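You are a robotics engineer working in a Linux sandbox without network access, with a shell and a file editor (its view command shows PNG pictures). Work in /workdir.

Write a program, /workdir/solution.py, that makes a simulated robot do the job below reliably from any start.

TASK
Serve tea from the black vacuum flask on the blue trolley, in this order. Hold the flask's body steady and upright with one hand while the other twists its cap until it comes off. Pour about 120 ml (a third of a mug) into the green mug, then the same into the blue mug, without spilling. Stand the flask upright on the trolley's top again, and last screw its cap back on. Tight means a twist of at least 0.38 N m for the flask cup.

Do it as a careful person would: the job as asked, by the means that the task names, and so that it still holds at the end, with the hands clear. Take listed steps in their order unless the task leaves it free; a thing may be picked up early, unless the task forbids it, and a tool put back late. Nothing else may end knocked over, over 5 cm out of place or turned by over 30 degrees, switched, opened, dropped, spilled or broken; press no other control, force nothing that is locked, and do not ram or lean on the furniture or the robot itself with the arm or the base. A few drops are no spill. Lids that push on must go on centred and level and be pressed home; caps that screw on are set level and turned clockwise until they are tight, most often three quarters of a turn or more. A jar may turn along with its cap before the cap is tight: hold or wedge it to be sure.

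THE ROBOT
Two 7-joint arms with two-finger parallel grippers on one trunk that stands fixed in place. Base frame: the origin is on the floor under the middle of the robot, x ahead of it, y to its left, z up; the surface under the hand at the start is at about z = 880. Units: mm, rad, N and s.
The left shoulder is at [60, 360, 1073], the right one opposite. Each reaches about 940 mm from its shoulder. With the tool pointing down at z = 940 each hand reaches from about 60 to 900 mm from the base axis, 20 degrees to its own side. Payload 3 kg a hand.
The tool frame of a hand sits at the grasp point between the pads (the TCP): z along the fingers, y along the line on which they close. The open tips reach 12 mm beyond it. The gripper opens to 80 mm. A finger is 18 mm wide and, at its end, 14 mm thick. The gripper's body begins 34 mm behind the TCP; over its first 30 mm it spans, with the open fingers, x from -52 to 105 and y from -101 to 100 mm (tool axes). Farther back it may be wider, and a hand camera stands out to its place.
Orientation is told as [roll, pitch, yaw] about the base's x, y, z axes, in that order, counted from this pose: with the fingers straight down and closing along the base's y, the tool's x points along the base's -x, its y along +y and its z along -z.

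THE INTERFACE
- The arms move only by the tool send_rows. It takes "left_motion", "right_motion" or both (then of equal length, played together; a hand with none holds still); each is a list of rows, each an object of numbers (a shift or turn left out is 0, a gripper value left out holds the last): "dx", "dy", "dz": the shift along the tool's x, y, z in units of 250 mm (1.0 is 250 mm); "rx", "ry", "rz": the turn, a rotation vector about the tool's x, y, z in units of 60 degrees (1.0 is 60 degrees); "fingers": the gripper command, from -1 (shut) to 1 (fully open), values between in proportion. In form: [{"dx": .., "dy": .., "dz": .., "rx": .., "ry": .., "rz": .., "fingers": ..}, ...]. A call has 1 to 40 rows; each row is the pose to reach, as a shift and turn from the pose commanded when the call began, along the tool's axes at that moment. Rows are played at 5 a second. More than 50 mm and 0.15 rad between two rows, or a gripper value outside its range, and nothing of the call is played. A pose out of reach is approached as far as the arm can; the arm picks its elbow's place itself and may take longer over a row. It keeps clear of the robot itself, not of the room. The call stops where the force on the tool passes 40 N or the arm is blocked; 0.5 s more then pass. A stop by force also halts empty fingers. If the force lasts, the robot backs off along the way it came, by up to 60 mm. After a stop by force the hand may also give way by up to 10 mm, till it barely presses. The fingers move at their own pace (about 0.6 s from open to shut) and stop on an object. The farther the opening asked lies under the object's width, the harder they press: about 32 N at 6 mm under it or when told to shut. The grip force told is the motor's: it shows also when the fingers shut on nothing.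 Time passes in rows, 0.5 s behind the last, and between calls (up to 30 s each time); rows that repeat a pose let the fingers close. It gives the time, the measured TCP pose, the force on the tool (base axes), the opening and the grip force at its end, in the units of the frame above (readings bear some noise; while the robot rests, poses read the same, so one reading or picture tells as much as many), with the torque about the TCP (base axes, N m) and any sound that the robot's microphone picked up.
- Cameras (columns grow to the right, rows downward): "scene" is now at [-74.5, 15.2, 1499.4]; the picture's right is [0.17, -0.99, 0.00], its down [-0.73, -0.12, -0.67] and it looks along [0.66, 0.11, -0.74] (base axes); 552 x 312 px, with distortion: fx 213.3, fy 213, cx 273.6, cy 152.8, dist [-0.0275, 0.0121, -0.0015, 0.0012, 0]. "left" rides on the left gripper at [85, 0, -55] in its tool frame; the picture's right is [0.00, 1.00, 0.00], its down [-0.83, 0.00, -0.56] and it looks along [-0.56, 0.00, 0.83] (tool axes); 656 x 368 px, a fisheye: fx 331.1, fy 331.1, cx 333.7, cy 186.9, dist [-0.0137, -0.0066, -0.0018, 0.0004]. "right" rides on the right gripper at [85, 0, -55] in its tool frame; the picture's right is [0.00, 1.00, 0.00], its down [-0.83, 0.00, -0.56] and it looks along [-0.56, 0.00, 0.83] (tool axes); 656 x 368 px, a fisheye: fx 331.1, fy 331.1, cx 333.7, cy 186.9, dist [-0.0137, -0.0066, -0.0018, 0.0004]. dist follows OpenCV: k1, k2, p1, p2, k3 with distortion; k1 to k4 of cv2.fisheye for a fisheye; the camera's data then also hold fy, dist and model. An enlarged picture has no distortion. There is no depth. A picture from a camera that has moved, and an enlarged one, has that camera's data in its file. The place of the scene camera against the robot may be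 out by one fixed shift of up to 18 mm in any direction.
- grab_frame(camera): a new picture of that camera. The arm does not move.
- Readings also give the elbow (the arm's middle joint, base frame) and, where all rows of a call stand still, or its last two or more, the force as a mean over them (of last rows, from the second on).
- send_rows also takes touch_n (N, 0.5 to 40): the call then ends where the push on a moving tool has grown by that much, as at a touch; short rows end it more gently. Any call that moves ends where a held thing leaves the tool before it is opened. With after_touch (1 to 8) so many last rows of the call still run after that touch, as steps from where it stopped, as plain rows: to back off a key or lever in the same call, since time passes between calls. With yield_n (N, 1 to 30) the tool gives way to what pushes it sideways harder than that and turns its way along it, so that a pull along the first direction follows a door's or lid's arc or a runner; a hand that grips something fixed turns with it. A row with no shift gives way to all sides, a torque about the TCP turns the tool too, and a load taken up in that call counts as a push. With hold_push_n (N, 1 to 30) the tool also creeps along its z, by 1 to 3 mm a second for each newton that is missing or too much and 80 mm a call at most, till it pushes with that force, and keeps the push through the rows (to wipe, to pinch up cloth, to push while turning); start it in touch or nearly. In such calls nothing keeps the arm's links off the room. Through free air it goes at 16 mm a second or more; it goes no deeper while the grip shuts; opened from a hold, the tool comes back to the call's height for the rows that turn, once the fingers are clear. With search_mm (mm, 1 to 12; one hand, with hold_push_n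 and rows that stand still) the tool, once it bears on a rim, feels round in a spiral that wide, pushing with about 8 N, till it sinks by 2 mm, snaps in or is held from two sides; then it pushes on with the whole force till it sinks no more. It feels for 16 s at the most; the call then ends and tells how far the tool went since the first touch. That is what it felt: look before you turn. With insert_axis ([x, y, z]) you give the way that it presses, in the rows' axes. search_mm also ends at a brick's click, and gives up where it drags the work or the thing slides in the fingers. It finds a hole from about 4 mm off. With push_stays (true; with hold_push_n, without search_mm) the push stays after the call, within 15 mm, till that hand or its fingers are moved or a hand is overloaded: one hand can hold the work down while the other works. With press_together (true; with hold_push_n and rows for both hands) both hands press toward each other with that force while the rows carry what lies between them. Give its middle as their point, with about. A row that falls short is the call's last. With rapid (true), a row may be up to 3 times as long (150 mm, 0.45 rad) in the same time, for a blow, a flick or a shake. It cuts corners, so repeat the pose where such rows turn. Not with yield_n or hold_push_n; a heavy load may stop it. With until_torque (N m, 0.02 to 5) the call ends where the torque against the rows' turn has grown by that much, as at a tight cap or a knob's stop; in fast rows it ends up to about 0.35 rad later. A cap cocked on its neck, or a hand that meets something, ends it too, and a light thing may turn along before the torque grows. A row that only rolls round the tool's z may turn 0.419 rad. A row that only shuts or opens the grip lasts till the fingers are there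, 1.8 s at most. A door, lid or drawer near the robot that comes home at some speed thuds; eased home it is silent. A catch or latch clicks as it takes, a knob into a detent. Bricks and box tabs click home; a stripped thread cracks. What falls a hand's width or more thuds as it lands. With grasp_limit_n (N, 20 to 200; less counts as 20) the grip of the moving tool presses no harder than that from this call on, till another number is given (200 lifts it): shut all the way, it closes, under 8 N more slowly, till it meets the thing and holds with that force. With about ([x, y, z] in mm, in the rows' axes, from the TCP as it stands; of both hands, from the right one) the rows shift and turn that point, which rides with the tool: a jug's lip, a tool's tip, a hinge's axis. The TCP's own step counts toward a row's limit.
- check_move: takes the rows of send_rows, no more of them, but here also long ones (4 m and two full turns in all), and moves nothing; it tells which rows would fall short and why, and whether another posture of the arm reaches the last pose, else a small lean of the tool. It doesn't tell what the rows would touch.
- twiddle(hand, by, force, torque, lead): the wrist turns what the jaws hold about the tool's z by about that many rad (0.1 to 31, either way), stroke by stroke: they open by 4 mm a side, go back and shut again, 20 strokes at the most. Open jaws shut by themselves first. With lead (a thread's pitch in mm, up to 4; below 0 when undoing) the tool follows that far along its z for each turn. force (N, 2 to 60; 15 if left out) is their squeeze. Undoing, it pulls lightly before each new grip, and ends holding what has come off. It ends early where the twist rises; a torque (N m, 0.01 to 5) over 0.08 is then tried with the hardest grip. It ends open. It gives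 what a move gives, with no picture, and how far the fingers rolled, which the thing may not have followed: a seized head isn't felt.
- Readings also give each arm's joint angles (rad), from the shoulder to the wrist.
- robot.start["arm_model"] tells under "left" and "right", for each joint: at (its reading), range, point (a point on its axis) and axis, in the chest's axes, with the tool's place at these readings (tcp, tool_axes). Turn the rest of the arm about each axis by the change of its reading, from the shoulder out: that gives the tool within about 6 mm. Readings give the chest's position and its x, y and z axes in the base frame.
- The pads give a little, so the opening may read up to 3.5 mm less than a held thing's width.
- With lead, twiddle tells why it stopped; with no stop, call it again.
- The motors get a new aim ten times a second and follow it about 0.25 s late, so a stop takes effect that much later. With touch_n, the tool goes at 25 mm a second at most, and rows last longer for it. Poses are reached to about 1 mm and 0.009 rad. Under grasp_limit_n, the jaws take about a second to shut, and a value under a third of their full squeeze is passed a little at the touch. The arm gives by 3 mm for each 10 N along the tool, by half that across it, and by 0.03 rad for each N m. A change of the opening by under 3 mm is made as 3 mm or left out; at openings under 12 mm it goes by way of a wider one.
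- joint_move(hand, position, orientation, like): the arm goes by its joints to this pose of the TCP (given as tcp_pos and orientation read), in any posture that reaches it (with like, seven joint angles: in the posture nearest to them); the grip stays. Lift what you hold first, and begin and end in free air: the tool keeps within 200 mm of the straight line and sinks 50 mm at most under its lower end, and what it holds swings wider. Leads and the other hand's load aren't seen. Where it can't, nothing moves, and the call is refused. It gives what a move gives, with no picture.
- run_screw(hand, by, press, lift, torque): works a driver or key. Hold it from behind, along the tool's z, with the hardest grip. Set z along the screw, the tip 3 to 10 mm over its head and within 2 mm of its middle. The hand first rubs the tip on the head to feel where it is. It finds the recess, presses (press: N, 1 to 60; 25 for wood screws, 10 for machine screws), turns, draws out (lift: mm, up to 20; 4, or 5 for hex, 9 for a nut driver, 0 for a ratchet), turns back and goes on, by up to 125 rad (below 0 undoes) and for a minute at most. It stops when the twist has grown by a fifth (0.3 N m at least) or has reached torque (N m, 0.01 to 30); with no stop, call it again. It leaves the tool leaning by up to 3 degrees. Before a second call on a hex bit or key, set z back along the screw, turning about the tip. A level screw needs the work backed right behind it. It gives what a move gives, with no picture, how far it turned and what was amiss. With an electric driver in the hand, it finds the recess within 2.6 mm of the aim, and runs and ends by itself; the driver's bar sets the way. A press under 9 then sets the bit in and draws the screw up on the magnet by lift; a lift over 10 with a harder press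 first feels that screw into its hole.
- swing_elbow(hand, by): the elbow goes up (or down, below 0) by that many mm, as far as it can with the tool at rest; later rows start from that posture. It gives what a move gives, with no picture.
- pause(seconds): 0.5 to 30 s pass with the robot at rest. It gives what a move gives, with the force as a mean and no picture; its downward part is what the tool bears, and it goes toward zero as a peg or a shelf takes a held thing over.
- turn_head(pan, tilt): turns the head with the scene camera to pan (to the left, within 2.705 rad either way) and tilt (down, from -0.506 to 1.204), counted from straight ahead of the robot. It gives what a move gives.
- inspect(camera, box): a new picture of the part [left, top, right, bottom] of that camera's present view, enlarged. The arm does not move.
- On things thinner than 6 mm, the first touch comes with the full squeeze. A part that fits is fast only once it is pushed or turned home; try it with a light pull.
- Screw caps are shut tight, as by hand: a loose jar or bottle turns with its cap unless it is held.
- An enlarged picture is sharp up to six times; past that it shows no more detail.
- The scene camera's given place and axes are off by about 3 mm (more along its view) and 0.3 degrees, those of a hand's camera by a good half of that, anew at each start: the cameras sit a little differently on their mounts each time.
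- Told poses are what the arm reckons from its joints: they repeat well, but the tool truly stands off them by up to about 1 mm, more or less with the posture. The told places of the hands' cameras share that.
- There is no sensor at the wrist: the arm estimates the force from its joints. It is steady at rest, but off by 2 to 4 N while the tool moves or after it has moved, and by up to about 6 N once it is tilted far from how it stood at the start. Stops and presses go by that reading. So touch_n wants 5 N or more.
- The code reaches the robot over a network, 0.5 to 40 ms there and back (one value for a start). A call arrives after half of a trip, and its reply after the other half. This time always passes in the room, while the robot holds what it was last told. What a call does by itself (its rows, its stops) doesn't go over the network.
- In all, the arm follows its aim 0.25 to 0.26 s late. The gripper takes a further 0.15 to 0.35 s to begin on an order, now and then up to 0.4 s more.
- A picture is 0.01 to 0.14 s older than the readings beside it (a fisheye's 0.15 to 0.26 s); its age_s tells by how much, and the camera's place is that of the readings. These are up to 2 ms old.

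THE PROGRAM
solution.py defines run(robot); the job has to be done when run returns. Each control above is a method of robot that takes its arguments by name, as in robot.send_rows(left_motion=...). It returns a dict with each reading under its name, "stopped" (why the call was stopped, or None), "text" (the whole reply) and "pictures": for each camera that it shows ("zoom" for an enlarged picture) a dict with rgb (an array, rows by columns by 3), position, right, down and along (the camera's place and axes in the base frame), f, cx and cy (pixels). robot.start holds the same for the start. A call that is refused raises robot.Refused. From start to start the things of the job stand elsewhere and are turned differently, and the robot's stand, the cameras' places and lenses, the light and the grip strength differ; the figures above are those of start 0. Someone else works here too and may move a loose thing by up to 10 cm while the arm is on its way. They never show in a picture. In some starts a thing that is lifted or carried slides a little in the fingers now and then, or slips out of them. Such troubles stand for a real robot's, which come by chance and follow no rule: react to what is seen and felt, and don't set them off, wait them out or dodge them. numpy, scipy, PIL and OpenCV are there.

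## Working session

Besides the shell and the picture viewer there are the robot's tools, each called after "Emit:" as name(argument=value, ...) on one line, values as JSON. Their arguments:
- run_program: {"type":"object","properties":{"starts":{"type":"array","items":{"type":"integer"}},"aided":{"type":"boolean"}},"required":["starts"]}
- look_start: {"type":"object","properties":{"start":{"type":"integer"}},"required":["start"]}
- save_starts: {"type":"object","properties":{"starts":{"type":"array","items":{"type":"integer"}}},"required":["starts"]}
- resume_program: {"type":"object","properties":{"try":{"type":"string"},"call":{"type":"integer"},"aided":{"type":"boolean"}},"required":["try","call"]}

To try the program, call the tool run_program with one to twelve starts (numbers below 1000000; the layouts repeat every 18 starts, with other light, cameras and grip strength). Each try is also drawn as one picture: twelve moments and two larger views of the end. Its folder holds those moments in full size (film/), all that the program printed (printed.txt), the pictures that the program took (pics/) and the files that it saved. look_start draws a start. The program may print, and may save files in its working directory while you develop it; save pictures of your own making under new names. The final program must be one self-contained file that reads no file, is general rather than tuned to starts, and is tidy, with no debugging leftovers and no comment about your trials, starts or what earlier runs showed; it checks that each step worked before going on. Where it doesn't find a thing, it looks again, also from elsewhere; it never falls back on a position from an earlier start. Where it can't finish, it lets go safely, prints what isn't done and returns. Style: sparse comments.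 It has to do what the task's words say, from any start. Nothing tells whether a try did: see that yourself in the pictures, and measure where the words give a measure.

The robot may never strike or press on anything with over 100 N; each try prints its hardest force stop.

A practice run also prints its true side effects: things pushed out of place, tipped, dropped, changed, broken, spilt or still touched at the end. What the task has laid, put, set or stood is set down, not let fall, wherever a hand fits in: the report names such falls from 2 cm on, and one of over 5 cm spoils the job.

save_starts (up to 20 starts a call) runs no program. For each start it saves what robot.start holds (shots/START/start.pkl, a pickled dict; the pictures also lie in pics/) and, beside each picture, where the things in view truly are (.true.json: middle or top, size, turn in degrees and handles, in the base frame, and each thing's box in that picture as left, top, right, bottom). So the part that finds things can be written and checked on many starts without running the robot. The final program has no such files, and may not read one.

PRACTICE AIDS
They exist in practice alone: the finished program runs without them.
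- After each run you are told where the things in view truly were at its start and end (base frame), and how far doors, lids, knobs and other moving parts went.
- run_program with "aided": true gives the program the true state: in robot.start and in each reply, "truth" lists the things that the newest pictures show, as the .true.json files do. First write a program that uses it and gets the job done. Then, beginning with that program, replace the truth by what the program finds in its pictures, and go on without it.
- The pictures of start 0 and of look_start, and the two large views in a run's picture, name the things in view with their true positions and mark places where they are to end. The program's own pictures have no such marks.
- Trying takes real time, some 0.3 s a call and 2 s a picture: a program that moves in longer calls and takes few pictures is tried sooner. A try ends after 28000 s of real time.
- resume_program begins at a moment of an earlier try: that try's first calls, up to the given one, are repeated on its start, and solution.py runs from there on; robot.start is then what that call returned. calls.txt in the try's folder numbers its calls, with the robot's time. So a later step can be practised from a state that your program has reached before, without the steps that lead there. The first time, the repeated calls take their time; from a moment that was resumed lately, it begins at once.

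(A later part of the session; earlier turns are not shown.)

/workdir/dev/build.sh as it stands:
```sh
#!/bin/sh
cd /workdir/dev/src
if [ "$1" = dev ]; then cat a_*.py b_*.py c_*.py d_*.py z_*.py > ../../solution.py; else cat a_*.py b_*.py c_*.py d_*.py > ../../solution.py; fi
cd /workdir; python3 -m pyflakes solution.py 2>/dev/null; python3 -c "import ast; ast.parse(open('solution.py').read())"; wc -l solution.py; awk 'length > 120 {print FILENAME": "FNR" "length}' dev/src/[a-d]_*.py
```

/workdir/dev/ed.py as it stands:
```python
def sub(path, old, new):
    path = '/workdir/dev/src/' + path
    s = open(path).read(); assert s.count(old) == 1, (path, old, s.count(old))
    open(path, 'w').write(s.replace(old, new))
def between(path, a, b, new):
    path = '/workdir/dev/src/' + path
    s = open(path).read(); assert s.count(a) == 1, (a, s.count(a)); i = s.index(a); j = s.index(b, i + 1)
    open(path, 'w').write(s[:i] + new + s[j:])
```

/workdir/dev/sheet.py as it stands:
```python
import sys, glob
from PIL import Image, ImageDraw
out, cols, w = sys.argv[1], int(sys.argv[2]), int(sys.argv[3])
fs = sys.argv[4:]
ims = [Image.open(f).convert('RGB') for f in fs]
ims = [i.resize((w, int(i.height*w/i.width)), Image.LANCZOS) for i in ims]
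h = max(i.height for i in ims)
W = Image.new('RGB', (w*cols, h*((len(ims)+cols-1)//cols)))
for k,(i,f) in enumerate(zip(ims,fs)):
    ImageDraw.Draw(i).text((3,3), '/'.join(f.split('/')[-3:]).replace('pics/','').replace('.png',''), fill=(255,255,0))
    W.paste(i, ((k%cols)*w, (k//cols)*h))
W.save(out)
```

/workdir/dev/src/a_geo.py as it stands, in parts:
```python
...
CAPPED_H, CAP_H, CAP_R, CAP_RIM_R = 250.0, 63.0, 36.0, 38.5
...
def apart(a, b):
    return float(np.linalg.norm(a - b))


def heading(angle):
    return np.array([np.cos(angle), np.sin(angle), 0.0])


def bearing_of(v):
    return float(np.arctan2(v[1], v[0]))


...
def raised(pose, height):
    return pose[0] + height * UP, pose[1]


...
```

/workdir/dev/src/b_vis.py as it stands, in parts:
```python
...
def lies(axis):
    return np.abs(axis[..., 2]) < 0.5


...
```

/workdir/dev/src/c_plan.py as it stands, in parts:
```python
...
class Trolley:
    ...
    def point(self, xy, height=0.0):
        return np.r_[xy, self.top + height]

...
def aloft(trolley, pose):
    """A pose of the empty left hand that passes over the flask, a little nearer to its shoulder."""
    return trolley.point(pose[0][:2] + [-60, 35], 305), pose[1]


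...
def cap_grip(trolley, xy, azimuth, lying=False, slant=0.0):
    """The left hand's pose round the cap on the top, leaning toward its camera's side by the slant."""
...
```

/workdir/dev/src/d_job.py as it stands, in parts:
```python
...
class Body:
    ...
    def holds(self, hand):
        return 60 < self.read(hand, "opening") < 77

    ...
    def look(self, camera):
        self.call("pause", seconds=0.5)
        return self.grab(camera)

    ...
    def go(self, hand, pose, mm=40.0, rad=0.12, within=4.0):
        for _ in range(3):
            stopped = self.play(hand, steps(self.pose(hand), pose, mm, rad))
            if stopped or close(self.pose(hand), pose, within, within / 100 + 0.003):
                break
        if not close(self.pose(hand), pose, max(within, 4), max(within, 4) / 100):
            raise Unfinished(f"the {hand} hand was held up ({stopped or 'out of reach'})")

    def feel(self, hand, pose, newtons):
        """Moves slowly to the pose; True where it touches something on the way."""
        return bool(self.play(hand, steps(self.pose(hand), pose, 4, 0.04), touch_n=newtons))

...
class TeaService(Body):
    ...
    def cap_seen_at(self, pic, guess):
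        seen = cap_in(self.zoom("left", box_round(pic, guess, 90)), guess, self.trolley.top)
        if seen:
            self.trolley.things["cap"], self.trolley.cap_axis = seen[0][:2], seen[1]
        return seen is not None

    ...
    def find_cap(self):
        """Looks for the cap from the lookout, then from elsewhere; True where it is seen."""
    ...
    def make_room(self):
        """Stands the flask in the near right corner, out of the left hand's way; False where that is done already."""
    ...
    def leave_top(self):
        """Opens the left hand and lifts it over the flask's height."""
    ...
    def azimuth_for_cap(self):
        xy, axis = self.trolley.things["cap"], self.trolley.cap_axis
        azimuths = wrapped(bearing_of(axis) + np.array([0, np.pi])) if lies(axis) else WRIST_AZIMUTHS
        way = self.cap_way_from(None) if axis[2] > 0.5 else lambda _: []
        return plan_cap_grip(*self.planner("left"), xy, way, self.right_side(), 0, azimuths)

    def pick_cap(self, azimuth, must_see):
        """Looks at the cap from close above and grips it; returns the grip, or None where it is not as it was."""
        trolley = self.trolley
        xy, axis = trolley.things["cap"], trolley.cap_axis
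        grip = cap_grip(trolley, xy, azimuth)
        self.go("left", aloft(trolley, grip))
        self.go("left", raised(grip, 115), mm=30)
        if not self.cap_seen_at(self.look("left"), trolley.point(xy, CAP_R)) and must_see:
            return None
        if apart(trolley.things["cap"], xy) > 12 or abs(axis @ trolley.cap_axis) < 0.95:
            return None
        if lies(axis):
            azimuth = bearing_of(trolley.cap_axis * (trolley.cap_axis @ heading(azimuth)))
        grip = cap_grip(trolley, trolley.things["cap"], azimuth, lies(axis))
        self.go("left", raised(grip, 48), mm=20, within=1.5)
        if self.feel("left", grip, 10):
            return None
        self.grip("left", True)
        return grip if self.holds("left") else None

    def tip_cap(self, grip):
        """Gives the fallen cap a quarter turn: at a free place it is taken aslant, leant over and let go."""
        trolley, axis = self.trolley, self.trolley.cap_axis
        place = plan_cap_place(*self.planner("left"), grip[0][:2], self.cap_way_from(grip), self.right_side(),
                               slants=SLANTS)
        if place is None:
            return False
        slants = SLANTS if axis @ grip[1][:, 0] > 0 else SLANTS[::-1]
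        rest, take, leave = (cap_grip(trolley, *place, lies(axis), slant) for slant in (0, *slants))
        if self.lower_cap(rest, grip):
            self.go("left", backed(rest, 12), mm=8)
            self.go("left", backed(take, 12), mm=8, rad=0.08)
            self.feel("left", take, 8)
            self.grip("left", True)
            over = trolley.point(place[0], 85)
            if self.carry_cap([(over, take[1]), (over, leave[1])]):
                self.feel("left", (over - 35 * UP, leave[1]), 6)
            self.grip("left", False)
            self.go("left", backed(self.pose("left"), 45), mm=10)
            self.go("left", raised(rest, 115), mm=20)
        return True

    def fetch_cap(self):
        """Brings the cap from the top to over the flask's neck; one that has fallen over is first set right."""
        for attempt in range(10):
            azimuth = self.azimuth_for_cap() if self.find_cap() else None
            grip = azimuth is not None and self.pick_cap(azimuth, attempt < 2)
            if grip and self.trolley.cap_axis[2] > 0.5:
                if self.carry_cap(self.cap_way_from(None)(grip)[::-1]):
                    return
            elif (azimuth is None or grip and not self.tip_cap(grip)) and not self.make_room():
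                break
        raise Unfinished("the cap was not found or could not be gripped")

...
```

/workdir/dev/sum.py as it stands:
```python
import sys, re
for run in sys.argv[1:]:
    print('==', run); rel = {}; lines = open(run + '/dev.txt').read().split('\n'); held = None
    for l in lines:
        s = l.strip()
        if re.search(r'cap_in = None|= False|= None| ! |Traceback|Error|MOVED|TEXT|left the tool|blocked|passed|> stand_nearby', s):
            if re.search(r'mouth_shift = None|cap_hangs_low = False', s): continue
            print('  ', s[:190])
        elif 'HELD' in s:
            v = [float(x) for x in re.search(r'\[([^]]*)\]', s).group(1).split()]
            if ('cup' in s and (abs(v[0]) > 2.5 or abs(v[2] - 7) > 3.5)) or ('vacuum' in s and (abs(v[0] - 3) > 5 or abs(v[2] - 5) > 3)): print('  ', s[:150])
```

View /workdir/runs/025_start36/film.png

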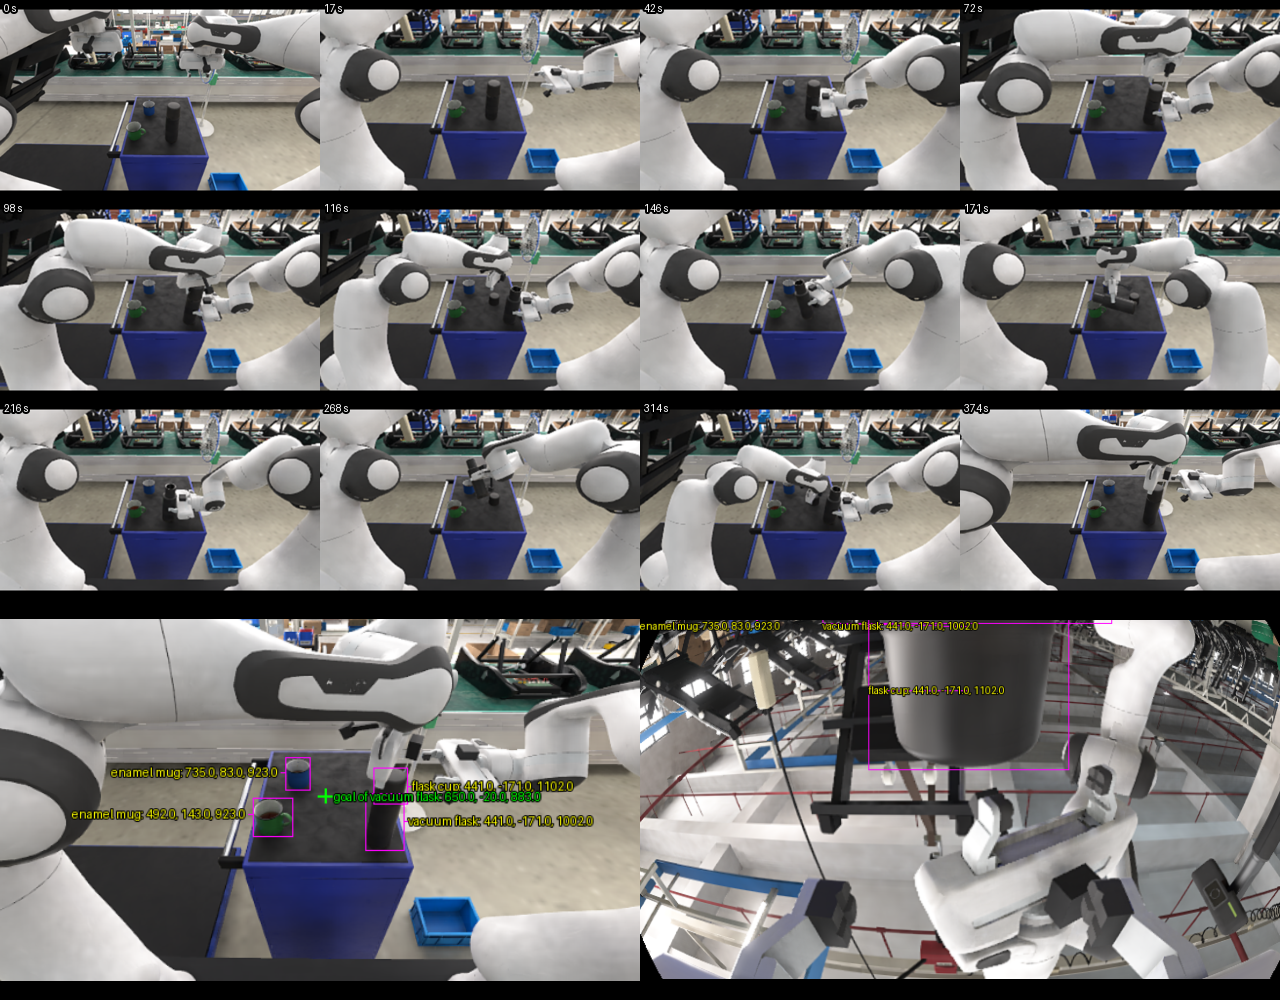

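```bash
cd /workdir; sed -n 60,135p runs/025_start36/dev.txt | cut -c1-170; sed -n 190,230p runs/025_start36/dev.txt | cut -c1-170; ls runs/025_start36/pics | grep zoom | head -20
```

```text
      #65 t=80.1 HELD flask cup [-1.42  0.03  8.6 ] tilt 0 at [ 440. -171. 1102.] open 72.4 force 40.8
   #65 t=80.1 grip_on_neck = True
#71 t=91.3 > grip_on_neck
      #73 t=93.9 HELD flask cup [-2.14  0.34  8.9 ] tilt 0 at [ 440. -171. 1104.] open 72.4 force 41.0
   #73 t=93.9 grip_on_neck = True
#76 t=99.3 > lift_off_neck
#76 t=99.3 > lift_cap
   #79 t=102.6 cap_hangs_low = False
   #79 t=102.6 lift_cap = True
#80 t=104.8 > lower_cap
      #82 send_rows t=112.5 STOP stopped in row 7 (left hand): the force on the tool changed by as much as was asked; the commanded pose now lies on the 
   #83 t=113.9 lower_cap = True
#83 t=113.9 > find_cap
   #88 t=120.9 mugs_in = {blue: [717.58  84.01 964.9 ], green: [495.93 156.84 964.9 ]}
   #89 t=120.9 cap_in = ([599.4 -93.2 917.2], [0. 0. 1.])
      guess [600.  -92.  917.2] [0.71] scores [0.67 0.51 0.46 0.49 0.52 0.52]
   #89 t=120.9 find_cap = True
#89 t=120.9 > fill
   #91 t=123.8 mugs_in = {blue: [717.58  84.13 964.9 ], green: [495.97 156.84 964.9 ]}
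   #92 t=123.8 cap_in = ([600.  -93.2 917.2], [0. 0. 1.])
      guess [600.  -92.  917.2] [0.72] scores [0.68 0.52 0.47 0.51 0.54 0.54]
   #93 t=123.8 plan_view = (-2.62, ([ 605.28  219.95 1270.75], ..))
   #93 t=123.8 plan_pour = (Pour[80. 45.], ..)
#93 t=123.8 > carry
      #105 t=132.4 HELD vacuum flask [6.2  0.23 6.62] tilt 0 at [ 455.  -75. 1018.] open 72.2 force 39.6
   #106 t=132.4 flask_in_hand = ([0.  0.  6.4], [-1.  0.  0.])
   #109 t=134.6 carry = True
   #111 t=135.6 mugs_in = {green: [495.9  156.88 964.9 ], blue: [717.46  83.92 964.9 ]}
   #112 t=135.6 cap_in = ([602.4 -83.4 921.7], [ 0.64 -0.77  0.05])
      guess [600.  -92.  917.2] [0.66] scores [0.44 0.39 0.39 0.45 0.39 0.43]
   #114 t=138.3 mugs_in = {green: [495.97 156.88 964.9 ], blue: [717.47  83.91 964.9 ]}
   #115 t=138.3 cap_in = ([602.4 -87.6 921.7], [ 0.4  -0.92 -0.05])
      guess [600.  -92.  917.2] [0.72] scores [0.47 0.42 0.39 0.46 0.39 0.48]
   #116 t=138.3 plan_view = (-2.62, ([ 605.29  220.   1270.75], ..))
   #116 t=138.3 plan_pour = (Pour[80. 45.], ..)
#116 t=138.3 > carry
   #118 t=141.2 carry = True
   #120 t=142.2 mugs_in = {green: [495.88 156.85 964.9 ], blue: [717.49  83.95 964.9 ]}
   #121 t=142.2 cap_in = ([601.2 -84.6 921.7], [ 0.59 -0.8   0.05])
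      guess [600.  -92.  917.2] [0.67] scores [0.45 0.37 0.39 0.46 0.39 0.44]
#121 t=142.2 > carry
   #132 t=149.2 flask_in_hand = ([ 0.  -0.   5.6], [-1.    0.   -0.05])
   #135 t=151.3 carry = True
   #135 t=151.3 plan_view = (-2.62, ([ 605.29  220.   1270.75], ..))
   #138 t=154.9 mugs_in = {green: [497.27 158.01 964.9 ]}
#138 t=154.9 > pour_portion
#139 t=154.9 > let_run
   #141 t=154.9 flask_in_hand = ([0.  0.2 6.4], [-0.97  0.02 -0.24])
   #153 t=159.2 flask_slide = -11.00
      #160 t=162.1 HELD vacuum flask [ 5.7   0.25 10.6 ] tilt 68 at [472.  35. 993.] open 71.1 force 35.9
   #165 t=163.1 flask_in_hand = ([0.   0.18 8.4 ], [-0.95  0.01 -0.3 ])
   #171 t=165.2 flask_slide = 10.00
   #180 t=168.1 flask_slide = -9.00
   #203 t=175.9 tilt 96.0 ml 17 rate 17 step 0.25
   #205 t=176.7 tilt 96.6 ml 26 rate 10 step 0.70
   #207 t=177.4 tilt 97.4 ml 43 rate 25 step 0.00
   #209 t=178.2 tilt 97.1 ml 55 rate 15 step 0.42
   #211 t=179.0 tilt 97.5 ml 64 rate 12 step 0.60
   #213 t=179.9 tilt 98.4 ml 76 rate 13 step 0.23
   #215 t=180.7 tilt 98.6 ml 93 rate 21 step 0.00
   #217 t=181.4 tilt 98.4 ml 102 rate 13 step 0.00
   #219 t=182.2 let_run = Pour[80. 45.]
   #224 t=187.6 pour_portion = 118.57
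#225 t=189.9 > carry
      #233 t=194.8 HELD vacuum flask [10.52  0.26 13.93] tilt 20 at [ 466.   -3. 1026.] open 70.9 force 41.1
   #234 t=194.8 flask_in_hand = ([ 0.    0.09 10.2 ], [-0.95  0.01 -0.32])
   #239 t=198.0 carry = True
#239 t=198.0 > fill
   #241 t=199.0 mugs_in = {blue: [717.41  84.   964.9 ], green: [496.12 156.99 964.9 ]}
   #242 t=199.0 cap_in = ([599.4 -93.2 917.2], [0. 0. 1.])
      guess [600.  -92.  917.2] [0.7] scores [0.66 0.53 0.5  0.53 0.54 0.54]
#243 t=199.0 > stand_nearby
   #244 t=199.0 plan_stand = ([459.34 -46.98 885.7 ], ..)
#245 t=204.4 > put_down
      #248 send_rows t=207.3 STOP stopped in row 7 (right hand): the force on the tool changed by as much as was asked; the commanded pose now lies on the
      #249 send_rows t=208.3 STOP stopped in row 2 (right hand): the force on the tool changed by as much as was asked; the commanded pose now lies on the
   #418 t=302.2 mugs_in = {blue: [717.61  84.53 964.9 ], green: [496.42 157.4  964.9 ]}
   #419 t=302.2 cap_in = ([600.  -92.6 917.2], [0. 0. 1.])
      guess [600.  -92.  917.2] [0.69] scores [0.73 0.51 0.47 0.47 0.54 0.54]
   #419 t=302.2 find_cap = True
#419 t=302.2 > azimuth_for_cap
   #419 t=302.2 azimuth_for_cap = 1.05
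#419 t=302.2 > pick_cap
   #424 t=308.8 cap_in = ([601.8 -93.2 917.2], [0. 0. 1.])
      guess [600.  -92.6 921.7] [] scores [0.56 0.43 0.37 0.35 0.48 0.47]
      #427 t=315.8 HELD flask cup [-0.63 -0.08  7.9 ] tilt 0 at [601. -94. 914.] open 72.4 force 40.9
   #427 t=315.8 pick_cap = ([601.8 -93.2 922.7], ..)
#428 t=321.8 > seat_cap
      #432 send_rows t=328.3 STOP stopped in row 11 (left hand): the force on the tool changed by as much as was asked; the commanded pose now lies on the
      #433 send_rows t=335.2 STOP stopped in row 5 (left hand): it sank and bears again, or is held from two sides; the commanded pose is now the measured
      #433 TEXT the left tool went since the first touch: [-2.4, -1.6, -46.7]
#433 t=335.2 > grip_on_neck
      #436 t=339.3 HELD flask cup [1.54 0.43 8.4 ] tilt 0 at [ 440. -170. 1106.] open 72.4 force 41.1
   #436 t=339.3 grip_on_neck = True
   #436 t=339.3 seat_cap = True
#436 t=339.3 > twist_on
#439 t=352.5 > grip_on_neck
      #441 t=355.1 HELD flask cup [ 0.37 -0.02  8.4 ] tilt 0 at [ 441. -170. 1103.] open 72.4 force 41.2
   #441 t=355.1 grip_on_neck = True
      #442 send_rows t=359.7 STOP stopped in row 20 (left hand): the torque grew by the amount asked; the commanded pose is now the measured one
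   #446 t=363.4 twist_on = True
#446 t=363.4 > clear_left
#449 t=366.8 > clear_right
   #454 t=373.7 flask_ahead = [ 441.41 -168.29  885.55]
009_zoom.json
009_zoom.png
010_zoom.json
010_zoom.png
015_zoom.json
015_zoom.png
105_zoom.json
105_zoom.png
109_zoom.json
109_zoom.png
130_zoom.json
130_zoom.png
134_zoom.json
134_zoom.png
140_zoom.json
140_zoom.png
160_zoom.json
160_zoom.png
161_zoom.json
161_zoom.png
```

```bash
cd /workdir; P=runs/025_start36/pics; python3 dev/sheet.py /tmp/s.png 4 400 $P/105_zoom.png $P/130_zoom.png $P/134_zoom.png $P/140_zoom.png runs/025_start34/pics/$(ls runs/025_start34/pics | grep zoom.png | sed -n 4p) $P/$(ls $P | grep zoom.png | tail -1) $P/$(ls $P | grep zoom.png | tail -2 | head -1) runs/025_start34/pics/$(ls runs/025_start34/pics | grep zoom.png | tail -1)
```

```text
(no output)
```

View /tmp/s.png

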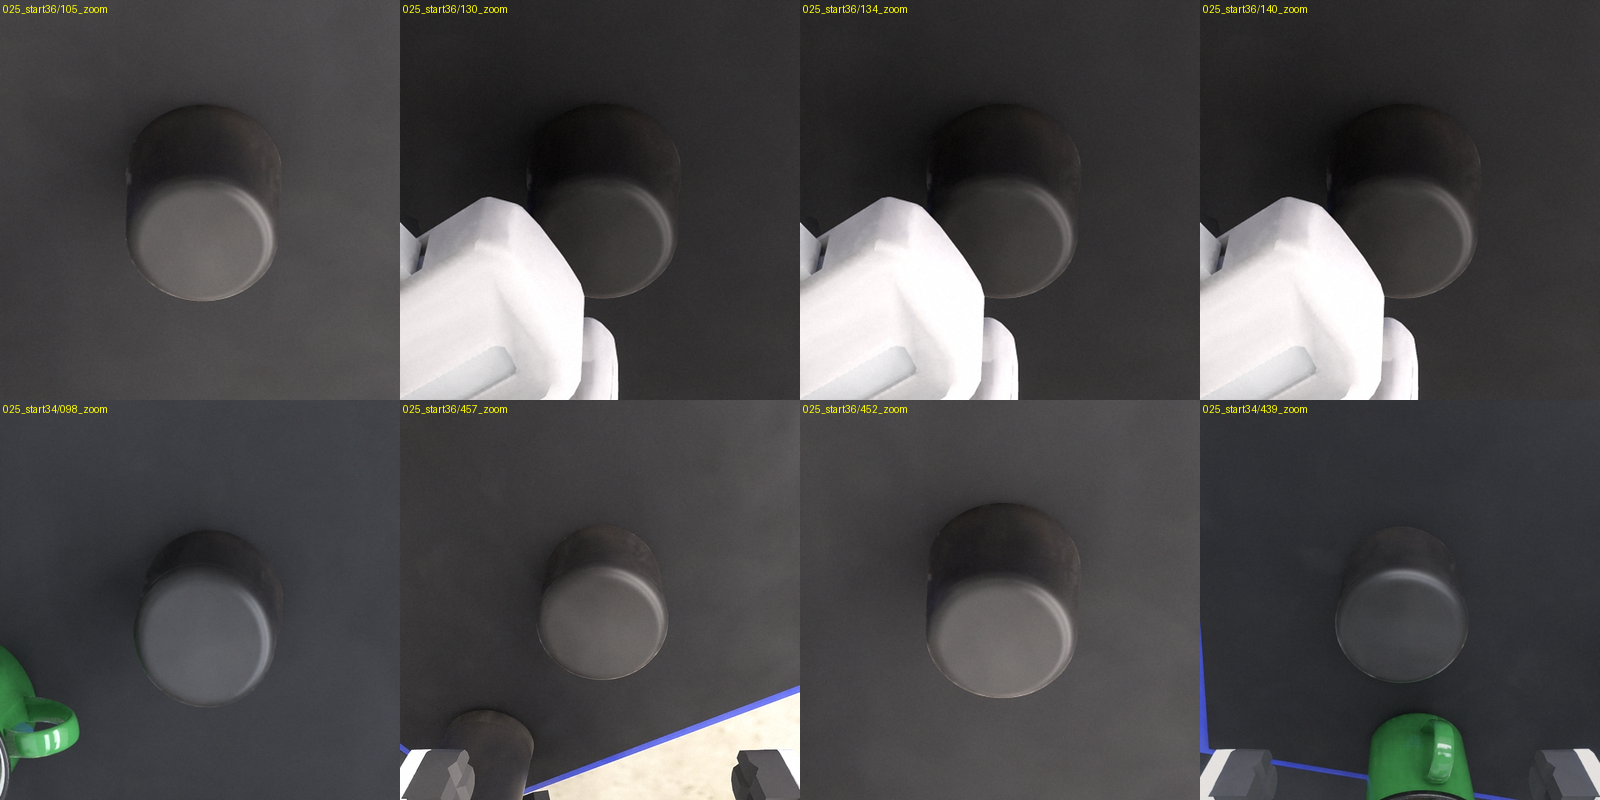

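```bash
cd /workdir/dev; cp -r src src_v4; python3 - <<'E'
from ed import *
between('src/d_job.py', '    def pick_cap(self', '    def tip_cap(self', '''    def hover_over_cap(self, must_see):
        """Looks at the cap from close above until it is as expected; returns the azimuth for its grip, or None."""
        trolley = self.trolley
        for _ in range(3):
            xy, axis, azimuth = trolley.things["cap"], trolley.cap_axis, self.azimuth_for_cap()
            if azimuth is None:
                break
            grip = cap_grip(trolley, xy, azimuth)
            self.leave_top()
            self.go("left", aloft(trolley, grip))
            self.go("left", raised(grip, 115), mm=30)
            if not self.cap_seen_at(self.look("left"), trolley.point(xy, CAP_R)) and must_see:
                break
            if apart(trolley.things["cap"], xy) < 12 and abs(axis @ trolley.cap_axis) > 0.95:
                return bearing_of(trolley.cap_axis * (trolley.cap_axis @ heading(azimuth))) if lies(axis) else azimuth
        return None

    def pick_cap(self, must_see):
        """Grips the cap where it stands or lies; returns the grip, or None."""
        azimuth = self.hover_over_cap(must_see)
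        if azimuth is None:
            return None
        grip = cap_grip(self.trolley, self.trolley.things["cap"], azimuth, lies(self.trolley.cap_axis))
        self.go("left", raised(grip, 48), mm=20, within=1.5)
        if self.feel("left", grip, 10):
            return None
        self.grip("left", True)
        return grip if self.holds("left") else None

''')
sub('src/d_job.py', '''            azimuth = self.azimuth_for_cap() if self.find_cap() else None
            grip = azimuth is not None and self.pick_cap(azimuth, attempt < 2)
''', '''            in_reach = self.find_cap() and self.azimuth_for_cap() is not None
            grip = in_reach and self.pick_cap(attempt < 2)
''')
sub('src/d_job.py', '''elif (azimuth is None or grip and not self.tip_cap(grip)) and not self.make_room():''', '''elif (not in_reach or grip and not self.tip_cap(grip)) and not self.make_room():''')
E
cat ed.py; grep -n "def hover_over_cap" -A 52 src/d_job.py | head -70; ./build.sh dev
```

```text
def sub(path, old, new):
    path = '/workdir/dev/src/' + path
    s = open(path).read(); assert s.count(old) == 1, (path, old, s.count(old))
    open(path, 'w').write(s.replace(old, new))
def between(path, a, b, new):
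    path = '/workdir/dev/src/' + path
    s = open(path).read(); assert s.count(a) == 1, (a, s.count(a)); i = s.index(a); j = s.index(b, i + 1)
    open(path, 'w').write(s[:i] + new + s[j:])
1650 solution.pyTraceback (most recent call last):
  File "<stdin>", line 2, in <module>
  File "/workdir/dev/ed.py", line 7, in between
    s = open(path).read(); assert s.count(a) == 1, (a, s.count(a)); i = s.index(a); j = s.index(b, i + 1)
        ~~~~^^^^^^
FileNotFoundError: [Errno 2] No such file or directory: '/workdir/dev/src/src/d_job.py'
```

```bash
cd /workdir/dev; python3 - <<'E'
from ed import *
between('d_job.py', '    def pick_cap(self', '    def tip_cap(self', '''    def hover_over_cap(self, must_see):
        """Looks at the cap from close above until it is as expected; returns the azimuth for its grip, or None."""
        trolley = self.trolley
        for _ in range(3):
            xy, axis, azimuth = trolley.things["cap"], trolley.cap_axis, self.azimuth_for_cap()
            if azimuth is None:
                break
            grip = cap_grip(trolley, xy, azimuth)
            self.leave_top()
            self.go("left", aloft(trolley, grip))
            self.go("left", raised(grip, 115), mm=30)
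            if not self.cap_seen_at(self.look("left"), trolley.point(xy, CAP_R)) and must_see:
                break
            if apart(trolley.things["cap"], xy) < 12 and abs(axis @ trolley.cap_axis) > 0.95:
                return bearing_of(trolley.cap_axis * (trolley.cap_axis @ heading(azimuth))) if lies(axis) else azimuth
        return None

    def pick_cap(self, must_see):
        """Grips the cap where it stands or lies; returns the grip, or None."""
        azimuth = self.hover_over_cap(must_see)
        if azimuth is None:
            return None
        grip = cap_grip(self.trolley, self.trolley.things["cap"], azimuth, lies(self.trolley.cap_axis))
        self.go("left", raised(grip, 48), mm=20, within=1.5)
        if self.feel("left", grip, 10):
            return None
        self.grip("left", True)
        return grip if self.holds("left") else None

''')
sub('d_job.py', '''            azimuth = self.azimuth_for_cap() if self.find_cap() else None
            grip = azimuth is not None and self.pick_cap(azimuth, attempt < 2)
''', '''            in_reach = self.find_cap() and self.azimuth_for_cap() is not None
            grip = in_reach and self.pick_cap(attempt < 2)
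''')
sub('d_job.py', '''elif (azimuth is None or grip and not self.tip_cap(grip)) and not self.make_room():''', '''elif (not in_reach or grip and not self.tip_cap(grip)) and not self.make_room():''')
E
./build.sh dev
```

```text
1659 solution.py
```

Emit:
run_program(starts=[3,6,8,14,17,20,24,35,37,38,39,40], aided=true)

```text
start 3: the program ran to its end; ended at 321 s after 409 calls; force stops 0; side effects: none; picture: runs/026_start3/film.png
truly, at the start (base frame, mm): vacuum flask middle [480.0, -142.0, 1002.0], turned -141.0 degrees; enamel mug middle [394.0, 139.0, 923.0], turned -175.0 degrees; enamel mug middle [773.0, 71.0, 923.0], turned -28.0 degrees; hoist trolley top top [650.0, 30.0, 883.0], turned 90.0 degrees; flask cup middle [480.0, -142.0, 1102.0], turned -141.0 degrees
truly, at the end (base frame, mm): vacuum flask middle [481.0, -122.0, 1002.0], turned -141.0 degrees; enamel mug middle [394.0, 139.0, 923.0], turned -175.0 degrees; enamel mug middle [773.0, 71.0, 923.0], turned -28.0 degrees; hoist trolley top top [650.0, 30.0, 883.0], turned 90.0 degrees; flask cup middle [481.0, -122.0, 1102.0], turned -25.0 degrees
The green mug: 115 ml
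The blue mug: 119 ml
Cap: turned 346 degrees, up to 0.66 N m
Tea is served.

start 6: the program ran to its end; ended at 298 s after 367 calls; force stops 0; side effects: none; picture: runs/026_start6/film.png
truly, at the start (base frame, mm): vacuum flask middle [451.0, -213.0, 1002.0], turned -78.0 degrees; enamel mug middle [503.0, -80.0, 923.0], turned -81.0 degrees; enamel mug middle [655.0, -189.0, 923.0], turned -123.0 degrees; hoist trolley top top [600.0, -20.0, 883.0], turned 90.0 degrees; flask cup middle [451.0, -213.0, 1102.0], turned -78.0 degrees
truly, at the end (base frame, mm): vacuum flask middle [407.0, -173.0, 1002.0], turned -79.0 degrees; enamel mug middle [503.0, -80.0, 923.0], turned -81.0 degrees; enamel mug middle [655.0, -189.0, 923.0], turned -123.0 degrees; hoist trolley top top [600.0, -20.0, 883.0], turned 90.0 degrees; flask cup middle [407.0, -173.0, 1102.0], turned 25.0 degrees
The green mug: 116 ml
The blue mug: 122 ml
Cap: turned 355 degrees, up to 0.62 N m
Tea is served.

start 8: the program ran to its end; ended at 299 s after 385 calls; force stops 0; side effects: none; picture: runs/026_start8/film.png
truly, at the start (base frame, mm): vacuum flask middle [435.0, -159.0, 1002.0], turned 123.0 degrees; enamel mug middle [520.0, -25.0, 923.0], turned -91.0 degrees; enamel mug middle [411.0, 124.0, 923.0], turned -94.0 degrees; hoist trolley top top [600.0, -20.0, 883.0], turned 90.0 degrees; flask cup middle [435.0, -159.0, 1102.0], turned 123.0 degrees
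truly, at the end (base frame, mm): vacuum flask middle [435.0, -159.0, 1002.0], turned 115.0 degrees; enamel mug middle [520.0, -25.0, 923.0], turned -91.0 degrees; enamel mug middle [411.0, 124.0, 923.0], turned -94.0 degrees; hoist trolley top top [600.0, -20.0, 883.0], turned 90.0 degrees; flask cup middle [435.0, -159.0, 1102.0], turned -120.0 degrees
The green mug: 124 ml
The blue mug: 117 ml
Cap: turned 344 degrees, up to 0.68 N m
Tea is served.

start 14: the program ran to its end; ended at 295 s after 378 calls; force stops 0; side effects: none; picture: runs/026_start14/film.png
truly, at the start (base frame, mm): vacuum flask middle [504.0, -115.0, 1002.0], turned 167.0 degrees; enamel mug middle [492.0, 97.0, 923.0], turned 152.0 degrees; enamel mug middle [706.0, -55.0, 923.0], turned -4.0 degrees; hoist trolley top top [600.0, -70.0, 883.0], turned 90.0 degrees; flask cup middle [504.0, -115.0, 1102.0], turned 167.0 degrees
truly, at the end (base frame, mm): vacuum flask middle [504.0, -116.0, 1002.0], turned 167.0 degrees; enamel mug middle [492.0, 97.0, 923.0], turned 152.0 degrees; enamel mug middle [706.0, -55.0, 923.0], turned -4.0 degrees; hoist trolley top top [600.0, -70.0, 883.0], turned 90.0 degrees; flask cup middle [504.0, -116.0, 1102.0], turned 11.0 degrees
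The green mug: 117 ml
The blue mug: 120 ml
Cap: turned 347 degrees, up to 0.61 N m
Tea is served.

start 17: the program ran to its end; ended at 343 s after 424 calls; force stops 0; side effects: none; picture: runs/026_start17/film.png
truly, at the start (base frame, mm): vacuum flask middle [481.0, -98.0, 1002.0], turned 144.0 degrees; enamel mug middle [481.0, 76.0, 923.0], turned 57.0 degrees; enamel mug middle [799.0, 168.0, 923.0], turned -82.0 degrees; hoist trolley top top [600.0, 30.0, 883.0], turned 90.0 degrees; flask cup middle [481.0, -98.0, 1102.0], turned 144.0 degrees
truly, at the end (base frame, mm): vacuum flask middle [482.0, -98.0, 1002.0], turned 141.0 degrees; enamel mug middle [481.0, 76.0, 923.0], turned 57.0 degrees; enamel mug middle [799.0, 168.0, 923.0], turned -82.0 degrees; hoist trolley top top [600.0, 30.0, 883.0], turned 90.0 degrees; flask cup middle [482.0, -98.0, 1102.0], turned -101.0 degrees
The green mug: 126 ml
The blue mug: 122 ml
Cap: turned 352 degrees, up to 0.61 N m
Tea is served.

start 20: the program ran to its end; ended at 350 s after 446 calls; force stops 0; side effects: none; picture: runs/026_start20/film.png
truly, at the start (base frame, mm): vacuum flask middle [377.0, -89.0, 1002.0], turned -31.0 degrees; enamel mug middle [547.0, 7.0, 923.0], turned 28.0 degrees; enamel mug middle [512.0, -195.0, 923.0], turned -78.0 degrees; hoist trolley top top [550.0, -70.0, 883.0], turned 90.0 degrees; flask cup middle [377.0, -89.0, 1102.0], turned -31.0 degrees
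truly, at the end (base frame, mm): vacuum flask middle [337.0, -88.0, 1002.0], turned -38.0 degrees; enamel mug middle [547.0, 7.0, 923.0], turned 28.0 degrees; enamel mug middle [512.0, -195.0, 923.0], turned -78.0 degrees; hoist trolley top top [550.0, -70.0, 883.0], turned 90.0 degrees; flask cup middle [337.0, -88.0, 1102.0], turned 169.0 degrees
The green mug: 123 ml
The blue mug: 121 ml
Cap: turned 357 degrees, up to 0.69 N m
Tea is served.

start 24: the program ran to its end; ended at 358 s after 413 calls; force stops 0; side effects: none; picture: runs/026_start24/film.png
truly, at the start (base frame, mm): vacuum flask middle [451.0, -213.0, 1002.0], turned -78.0 degrees; enamel mug middle [503.0, -80.0, 923.0], turned -81.0 degrees; enamel mug middle [655.0, -189.0, 923.0], turned -123.0 degrees; hoist trolley top top [600.0, -20.0, 883.0], turned 90.0 degrees; flask cup middle [451.0, -213.0, 1102.0], turned -78.0 degrees
truly, at the end (base frame, mm): vacuum flask middle [412.0, -172.0, 1002.0], turned -92.0 degrees; enamel mug middle [503.0, -80.0, 923.0], turned -81.0 degrees; enamel mug middle [655.0, -189.0, 923.0], turned -123.0 degrees; hoist trolley top top [600.0, -20.0, 883.0], turned 90.0 degrees; flask cup middle [412.0, -172.0, 1102.0], turned 21.0 degrees
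The green mug: 121 ml
The blue mug: 122 ml
Cap: turned 357 degrees, up to 0.87 N m
Tea is served.

start 35: the program ran to its end; ended at 341 s after 433 calls; force stops 0; side effects: none; picture: runs/026_start35/film.png
truly, at the start (base frame, mm): vacuum flask middle [481.0, -98.0, 1002.0], turned 144.0 degrees; enamel mug middle [481.0, 76.0, 923.0], turned 57.0 degrees; enamel mug middle [799.0, 168.0, 923.0], turned -82.0 degrees; hoist trolley top top [600.0, 30.0, 883.0], turned 90.0 degrees; flask cup middle [481.0, -98.0, 1102.0], turned 144.0 degrees
truly, at the end (base frame, mm): vacuum flask middle [482.0, -98.0, 1002.0], turned 141.0 degrees; enamel mug middle [481.0, 76.0, 923.0], turned 57.0 degrees; enamel mug middle [799.0, 168.0, 923.0], turned -82.0 degrees; hoist trolley top top [600.0, 30.0, 883.0], turned 90.0 degrees; flask cup middle [482.0, -98.0, 1102.0], turned -103.0 degrees
The green mug: 127 ml
The blue mug: 124 ml
Cap: turned 353 degrees, up to 0.63 N m
Tea is served.

start 37: the program ran to its end; ended at 317 s after 394 calls; force stops 0; side effects: none; picture: runs/026_start37/film.png
truly, at the start (base frame, mm): vacuum flask middle [463.0, -77.0, 1002.0], turned 34.0 degrees; enamel mug middle [386.0, 125.0, 923.0], turned -122.0 degrees; enamel mug middle [610.0, 124.0, 923.0], turned -64.0 degrees; hoist trolley top top [600.0, -20.0, 883.0], turned 90.0 degrees; flask cup middle [463.0, -77.0, 1102.0], turned 34.0 degrees
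truly, at the end (base frame, mm): vacuum flask middle [463.0, -78.0, 1002.0], turned 30.0 degrees; enamel mug middle [386.0, 125.0, 923.0], turned -122.0 degrees; enamel mug middle [610.0, 124.0, 923.0], turned -64.0 degrees; hoist trolley top top [600.0, -20.0, 883.0], turned 90.0 degrees; flask cup middle [463.0, -78.0, 1102.0], turned 155.0 degrees
The green mug: 123 ml
The blue mug: 122 ml
Cap: turned 349 degrees, up to 0.59 N m
Tea is served.

start 38: the program ran to its end; ended at 339 s after 448 calls; force stops 0; side effects: none; picture: runs/026_start38/film.png
truly, at the start (base frame, mm): vacuum flask middle [377.0, -89.0, 1002.0], turned -31.0 degrees; enamel mug middle [547.0, 7.0, 923.0], turned 28.0 degrees; enamel mug middle [512.0, -195.0, 923.0], turned -78.0 degrees; hoist trolley top top [550.0, -70.0, 883.0], turned 90.0 degrees; flask cup middle [377.0, -89.0, 1102.0], turned -31.0 degrees
truly, at the end (base frame, mm): vacuum flask middle [337.0, -88.0, 1002.0], turned -39.0 degrees; enamel mug middle [547.0, 7.0, 923.0], turned 28.0 degrees; enamel mug middle [512.0, -195.0, 923.0], turned -78.0 degrees; hoist trolley top top [550.0, -70.0, 883.0], turned 90.0 degrees; flask cup middle [337.0, -88.0, 1102.0], turned 170.0 degrees
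The green mug: 128 ml
The blue mug: 115 ml
Cap: turned 358 degrees, up to 0.59 N m
Tea is served.

start 39: the program ran to its end; ended at 325 s after 425 calls; force stops 0; side effects: none; picture: runs/026_start39/film.png
truly, at the start (base frame, mm): vacuum flask middle [480.0, -142.0, 1002.0], turned -142.0 degrees; enamel mug middle [394.0, 139.0, 923.0], turned -175.0 degrees; enamel mug middle [773.0, 71.0, 923.0], turned -28.0 degrees; hoist trolley top top [650.0, 30.0, 883.0], turned 90.0 degrees; flask cup middle [480.0, -142.0, 1102.0], turned -142.0 degrees
truly, at the end (base frame, mm): vacuum flask middle [482.0, -121.0, 1002.0], turned -142.0 degrees; enamel mug middle [394.0, 139.0, 923.0], turned -175.0 degrees; enamel mug middle [773.0, 71.0, 923.0], turned -28.0 degrees; hoist trolley top top [650.0, 30.0, 883.0], turned 90.0 degrees; flask cup middle [482.0, -121.0, 1102.0], turned -26.0 degrees
The green mug: 122 ml
The blue mug: 126 ml
Cap: turned 348 degrees, up to 0.60 N m
Tea is served.

start 40: the program ran to its end; ended at 312 s after 409 calls; force stops 0; side effects: none; picture: runs/026_start40/film.png
truly, at the start (base frame, mm): vacuum flask middle [350.0, -212.0, 1002.0], turned 28.0 degrees; enamel mug middle [371.0, 120.0, 923.0], turned 85.0 degrees; enamel mug middle [679.0, -34.0, 923.0], turned 152.0 degrees; hoist trolley top top [550.0, -20.0, 883.0], turned 90.0 degrees; flask cup middle [350.0, -212.0, 1102.0], turned 28.0 degrees
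truly, at the end (base frame, mm): vacuum flask middle [346.0, -173.0, 1002.0], turned -14.0 degrees; enamel mug middle [371.0, 120.0, 923.0], turned 85.0 degrees; enamel mug middle [679.0, -34.0, 923.0], turned 152.0 degrees; hoist trolley top top [550.0, -20.0, 883.0], turned 90.0 degrees; flask cup middle [346.0, -173.0, 1102.0], turned 127.0 degrees
truly, parts that move: hoist trolley top drawer slides from 0 (shut) to 396 (open) mm: 0 at the start, 0 to 0 on the way, 0 at the end
The green mug: 121 ml
The blue mug: 123 ml
Cap: turned 370 degrees, up to 0.98 N m
Tea is served.
```

```bash
cd /workdir; python3 dev/sum.py runs/026_start* | grep -v "MOVED flask cup.*1[01][0-9][0-9]\.\] -> .*11[0-9][0-9]\.\] yaw.*tilt 0" | cut -c1-200
```

```text
== runs/026_start14
   #76 t=99.6 HELD vacuum flask [10.    0.3   5.69] tilt 1 at [ 503. -116. 1015.] open 70.8 force 41.4
== runs/026_start17
   #89 t=108.9 HELD vacuum flask [8.3  0.43 6.03] tilt 6 at [ 473. -127. 1017.] open 71.1 force 35.7
   #215 t=169.6 HELD vacuum flask [13.69 -0.24  6.05] tilt 1 at [ 612.  -88. 1011.] open 70.7 force 34.9
   #353 t=243.8 HELD vacuum flask [17.84 -0.04  5.61] tilt 0 at [ 700.  -43. 1015.] open 70.7 force 34.1
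== runs/026_start20
   #419 t=291.0 HELD flask cup [-3.38  0.13  7.91] tilt 0 at [377.  52. 914.] open 71.4 force 35.9
== runs/026_start24
   #306 t=209.0 HELD vacuum flask [ 4.4   1.34 10.45] tilt 47 at [ 550. -211. 1000.] open 71.0 force 24.2
   #317 t=216.7 HELD vacuum flask [ 8.1  -0.1  12.01] tilt 14 at [ 490. -234. 1021.] open 70.8 force 24.3
   #367 TEXT the left tool went since the first touch: [1.6, 2.3, -19.7]
   #371 t=288.6 seat_cap = False
   #376 TEXT the left tool went since the first touch: [-1.2, 1.0, -49.0]
== runs/026_start3
   #389 TEXT the left tool went since the first touch: [-2.5, -1.5, -46.3]
== runs/026_start35
   #326 t=216.8 HELD vacuum flask [1.37 0.5  8.08] tilt 91 at [ 798.   56. 1007.] open 71.1 force 32.0
== runs/026_start37
   #30 t=32.4 plan_view = None
   #30 t=32.4 plan_view = None
   #30 t=32.4 plan_view = None
   #64 t=89.5 plan_view = None
   #64 t=89.5 plan_view = None
   #64 t=89.5 plan_view = None
== runs/026_start38
   #420 t=280.3 HELD flask cup [-2.59  0.23  6.19] tilt 0 at [377.  51. 915.] open 71.3 force 37.3
   #426 TEXT the left tool went since the first touch: [-2.2, -1.1, -46.5]
== runs/026_start39
== runs/026_start40
   #148 t=125.6 HELD vacuum flask [10.48 -0.03  5.76] tilt 82 at [ 370.  -27. 1000.] open 72.6 force 26.8
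   #237 t=174.1 HELD vacuum flask [17.27  0.13  6.66] tilt 43 at [ 565.  -82. 1007.] open 72.5 force 26.4
   #362 t=235.2 MOVED vacuum flask [ 350. -172. 1002.] -> [ 346. -175. 1002.] yaw -3.0 tilt 0; L [501.7, 142.1, 1343.6] R [349.1, -178.3, 1019.8]
== runs/026_start6
== runs/026_start8
```

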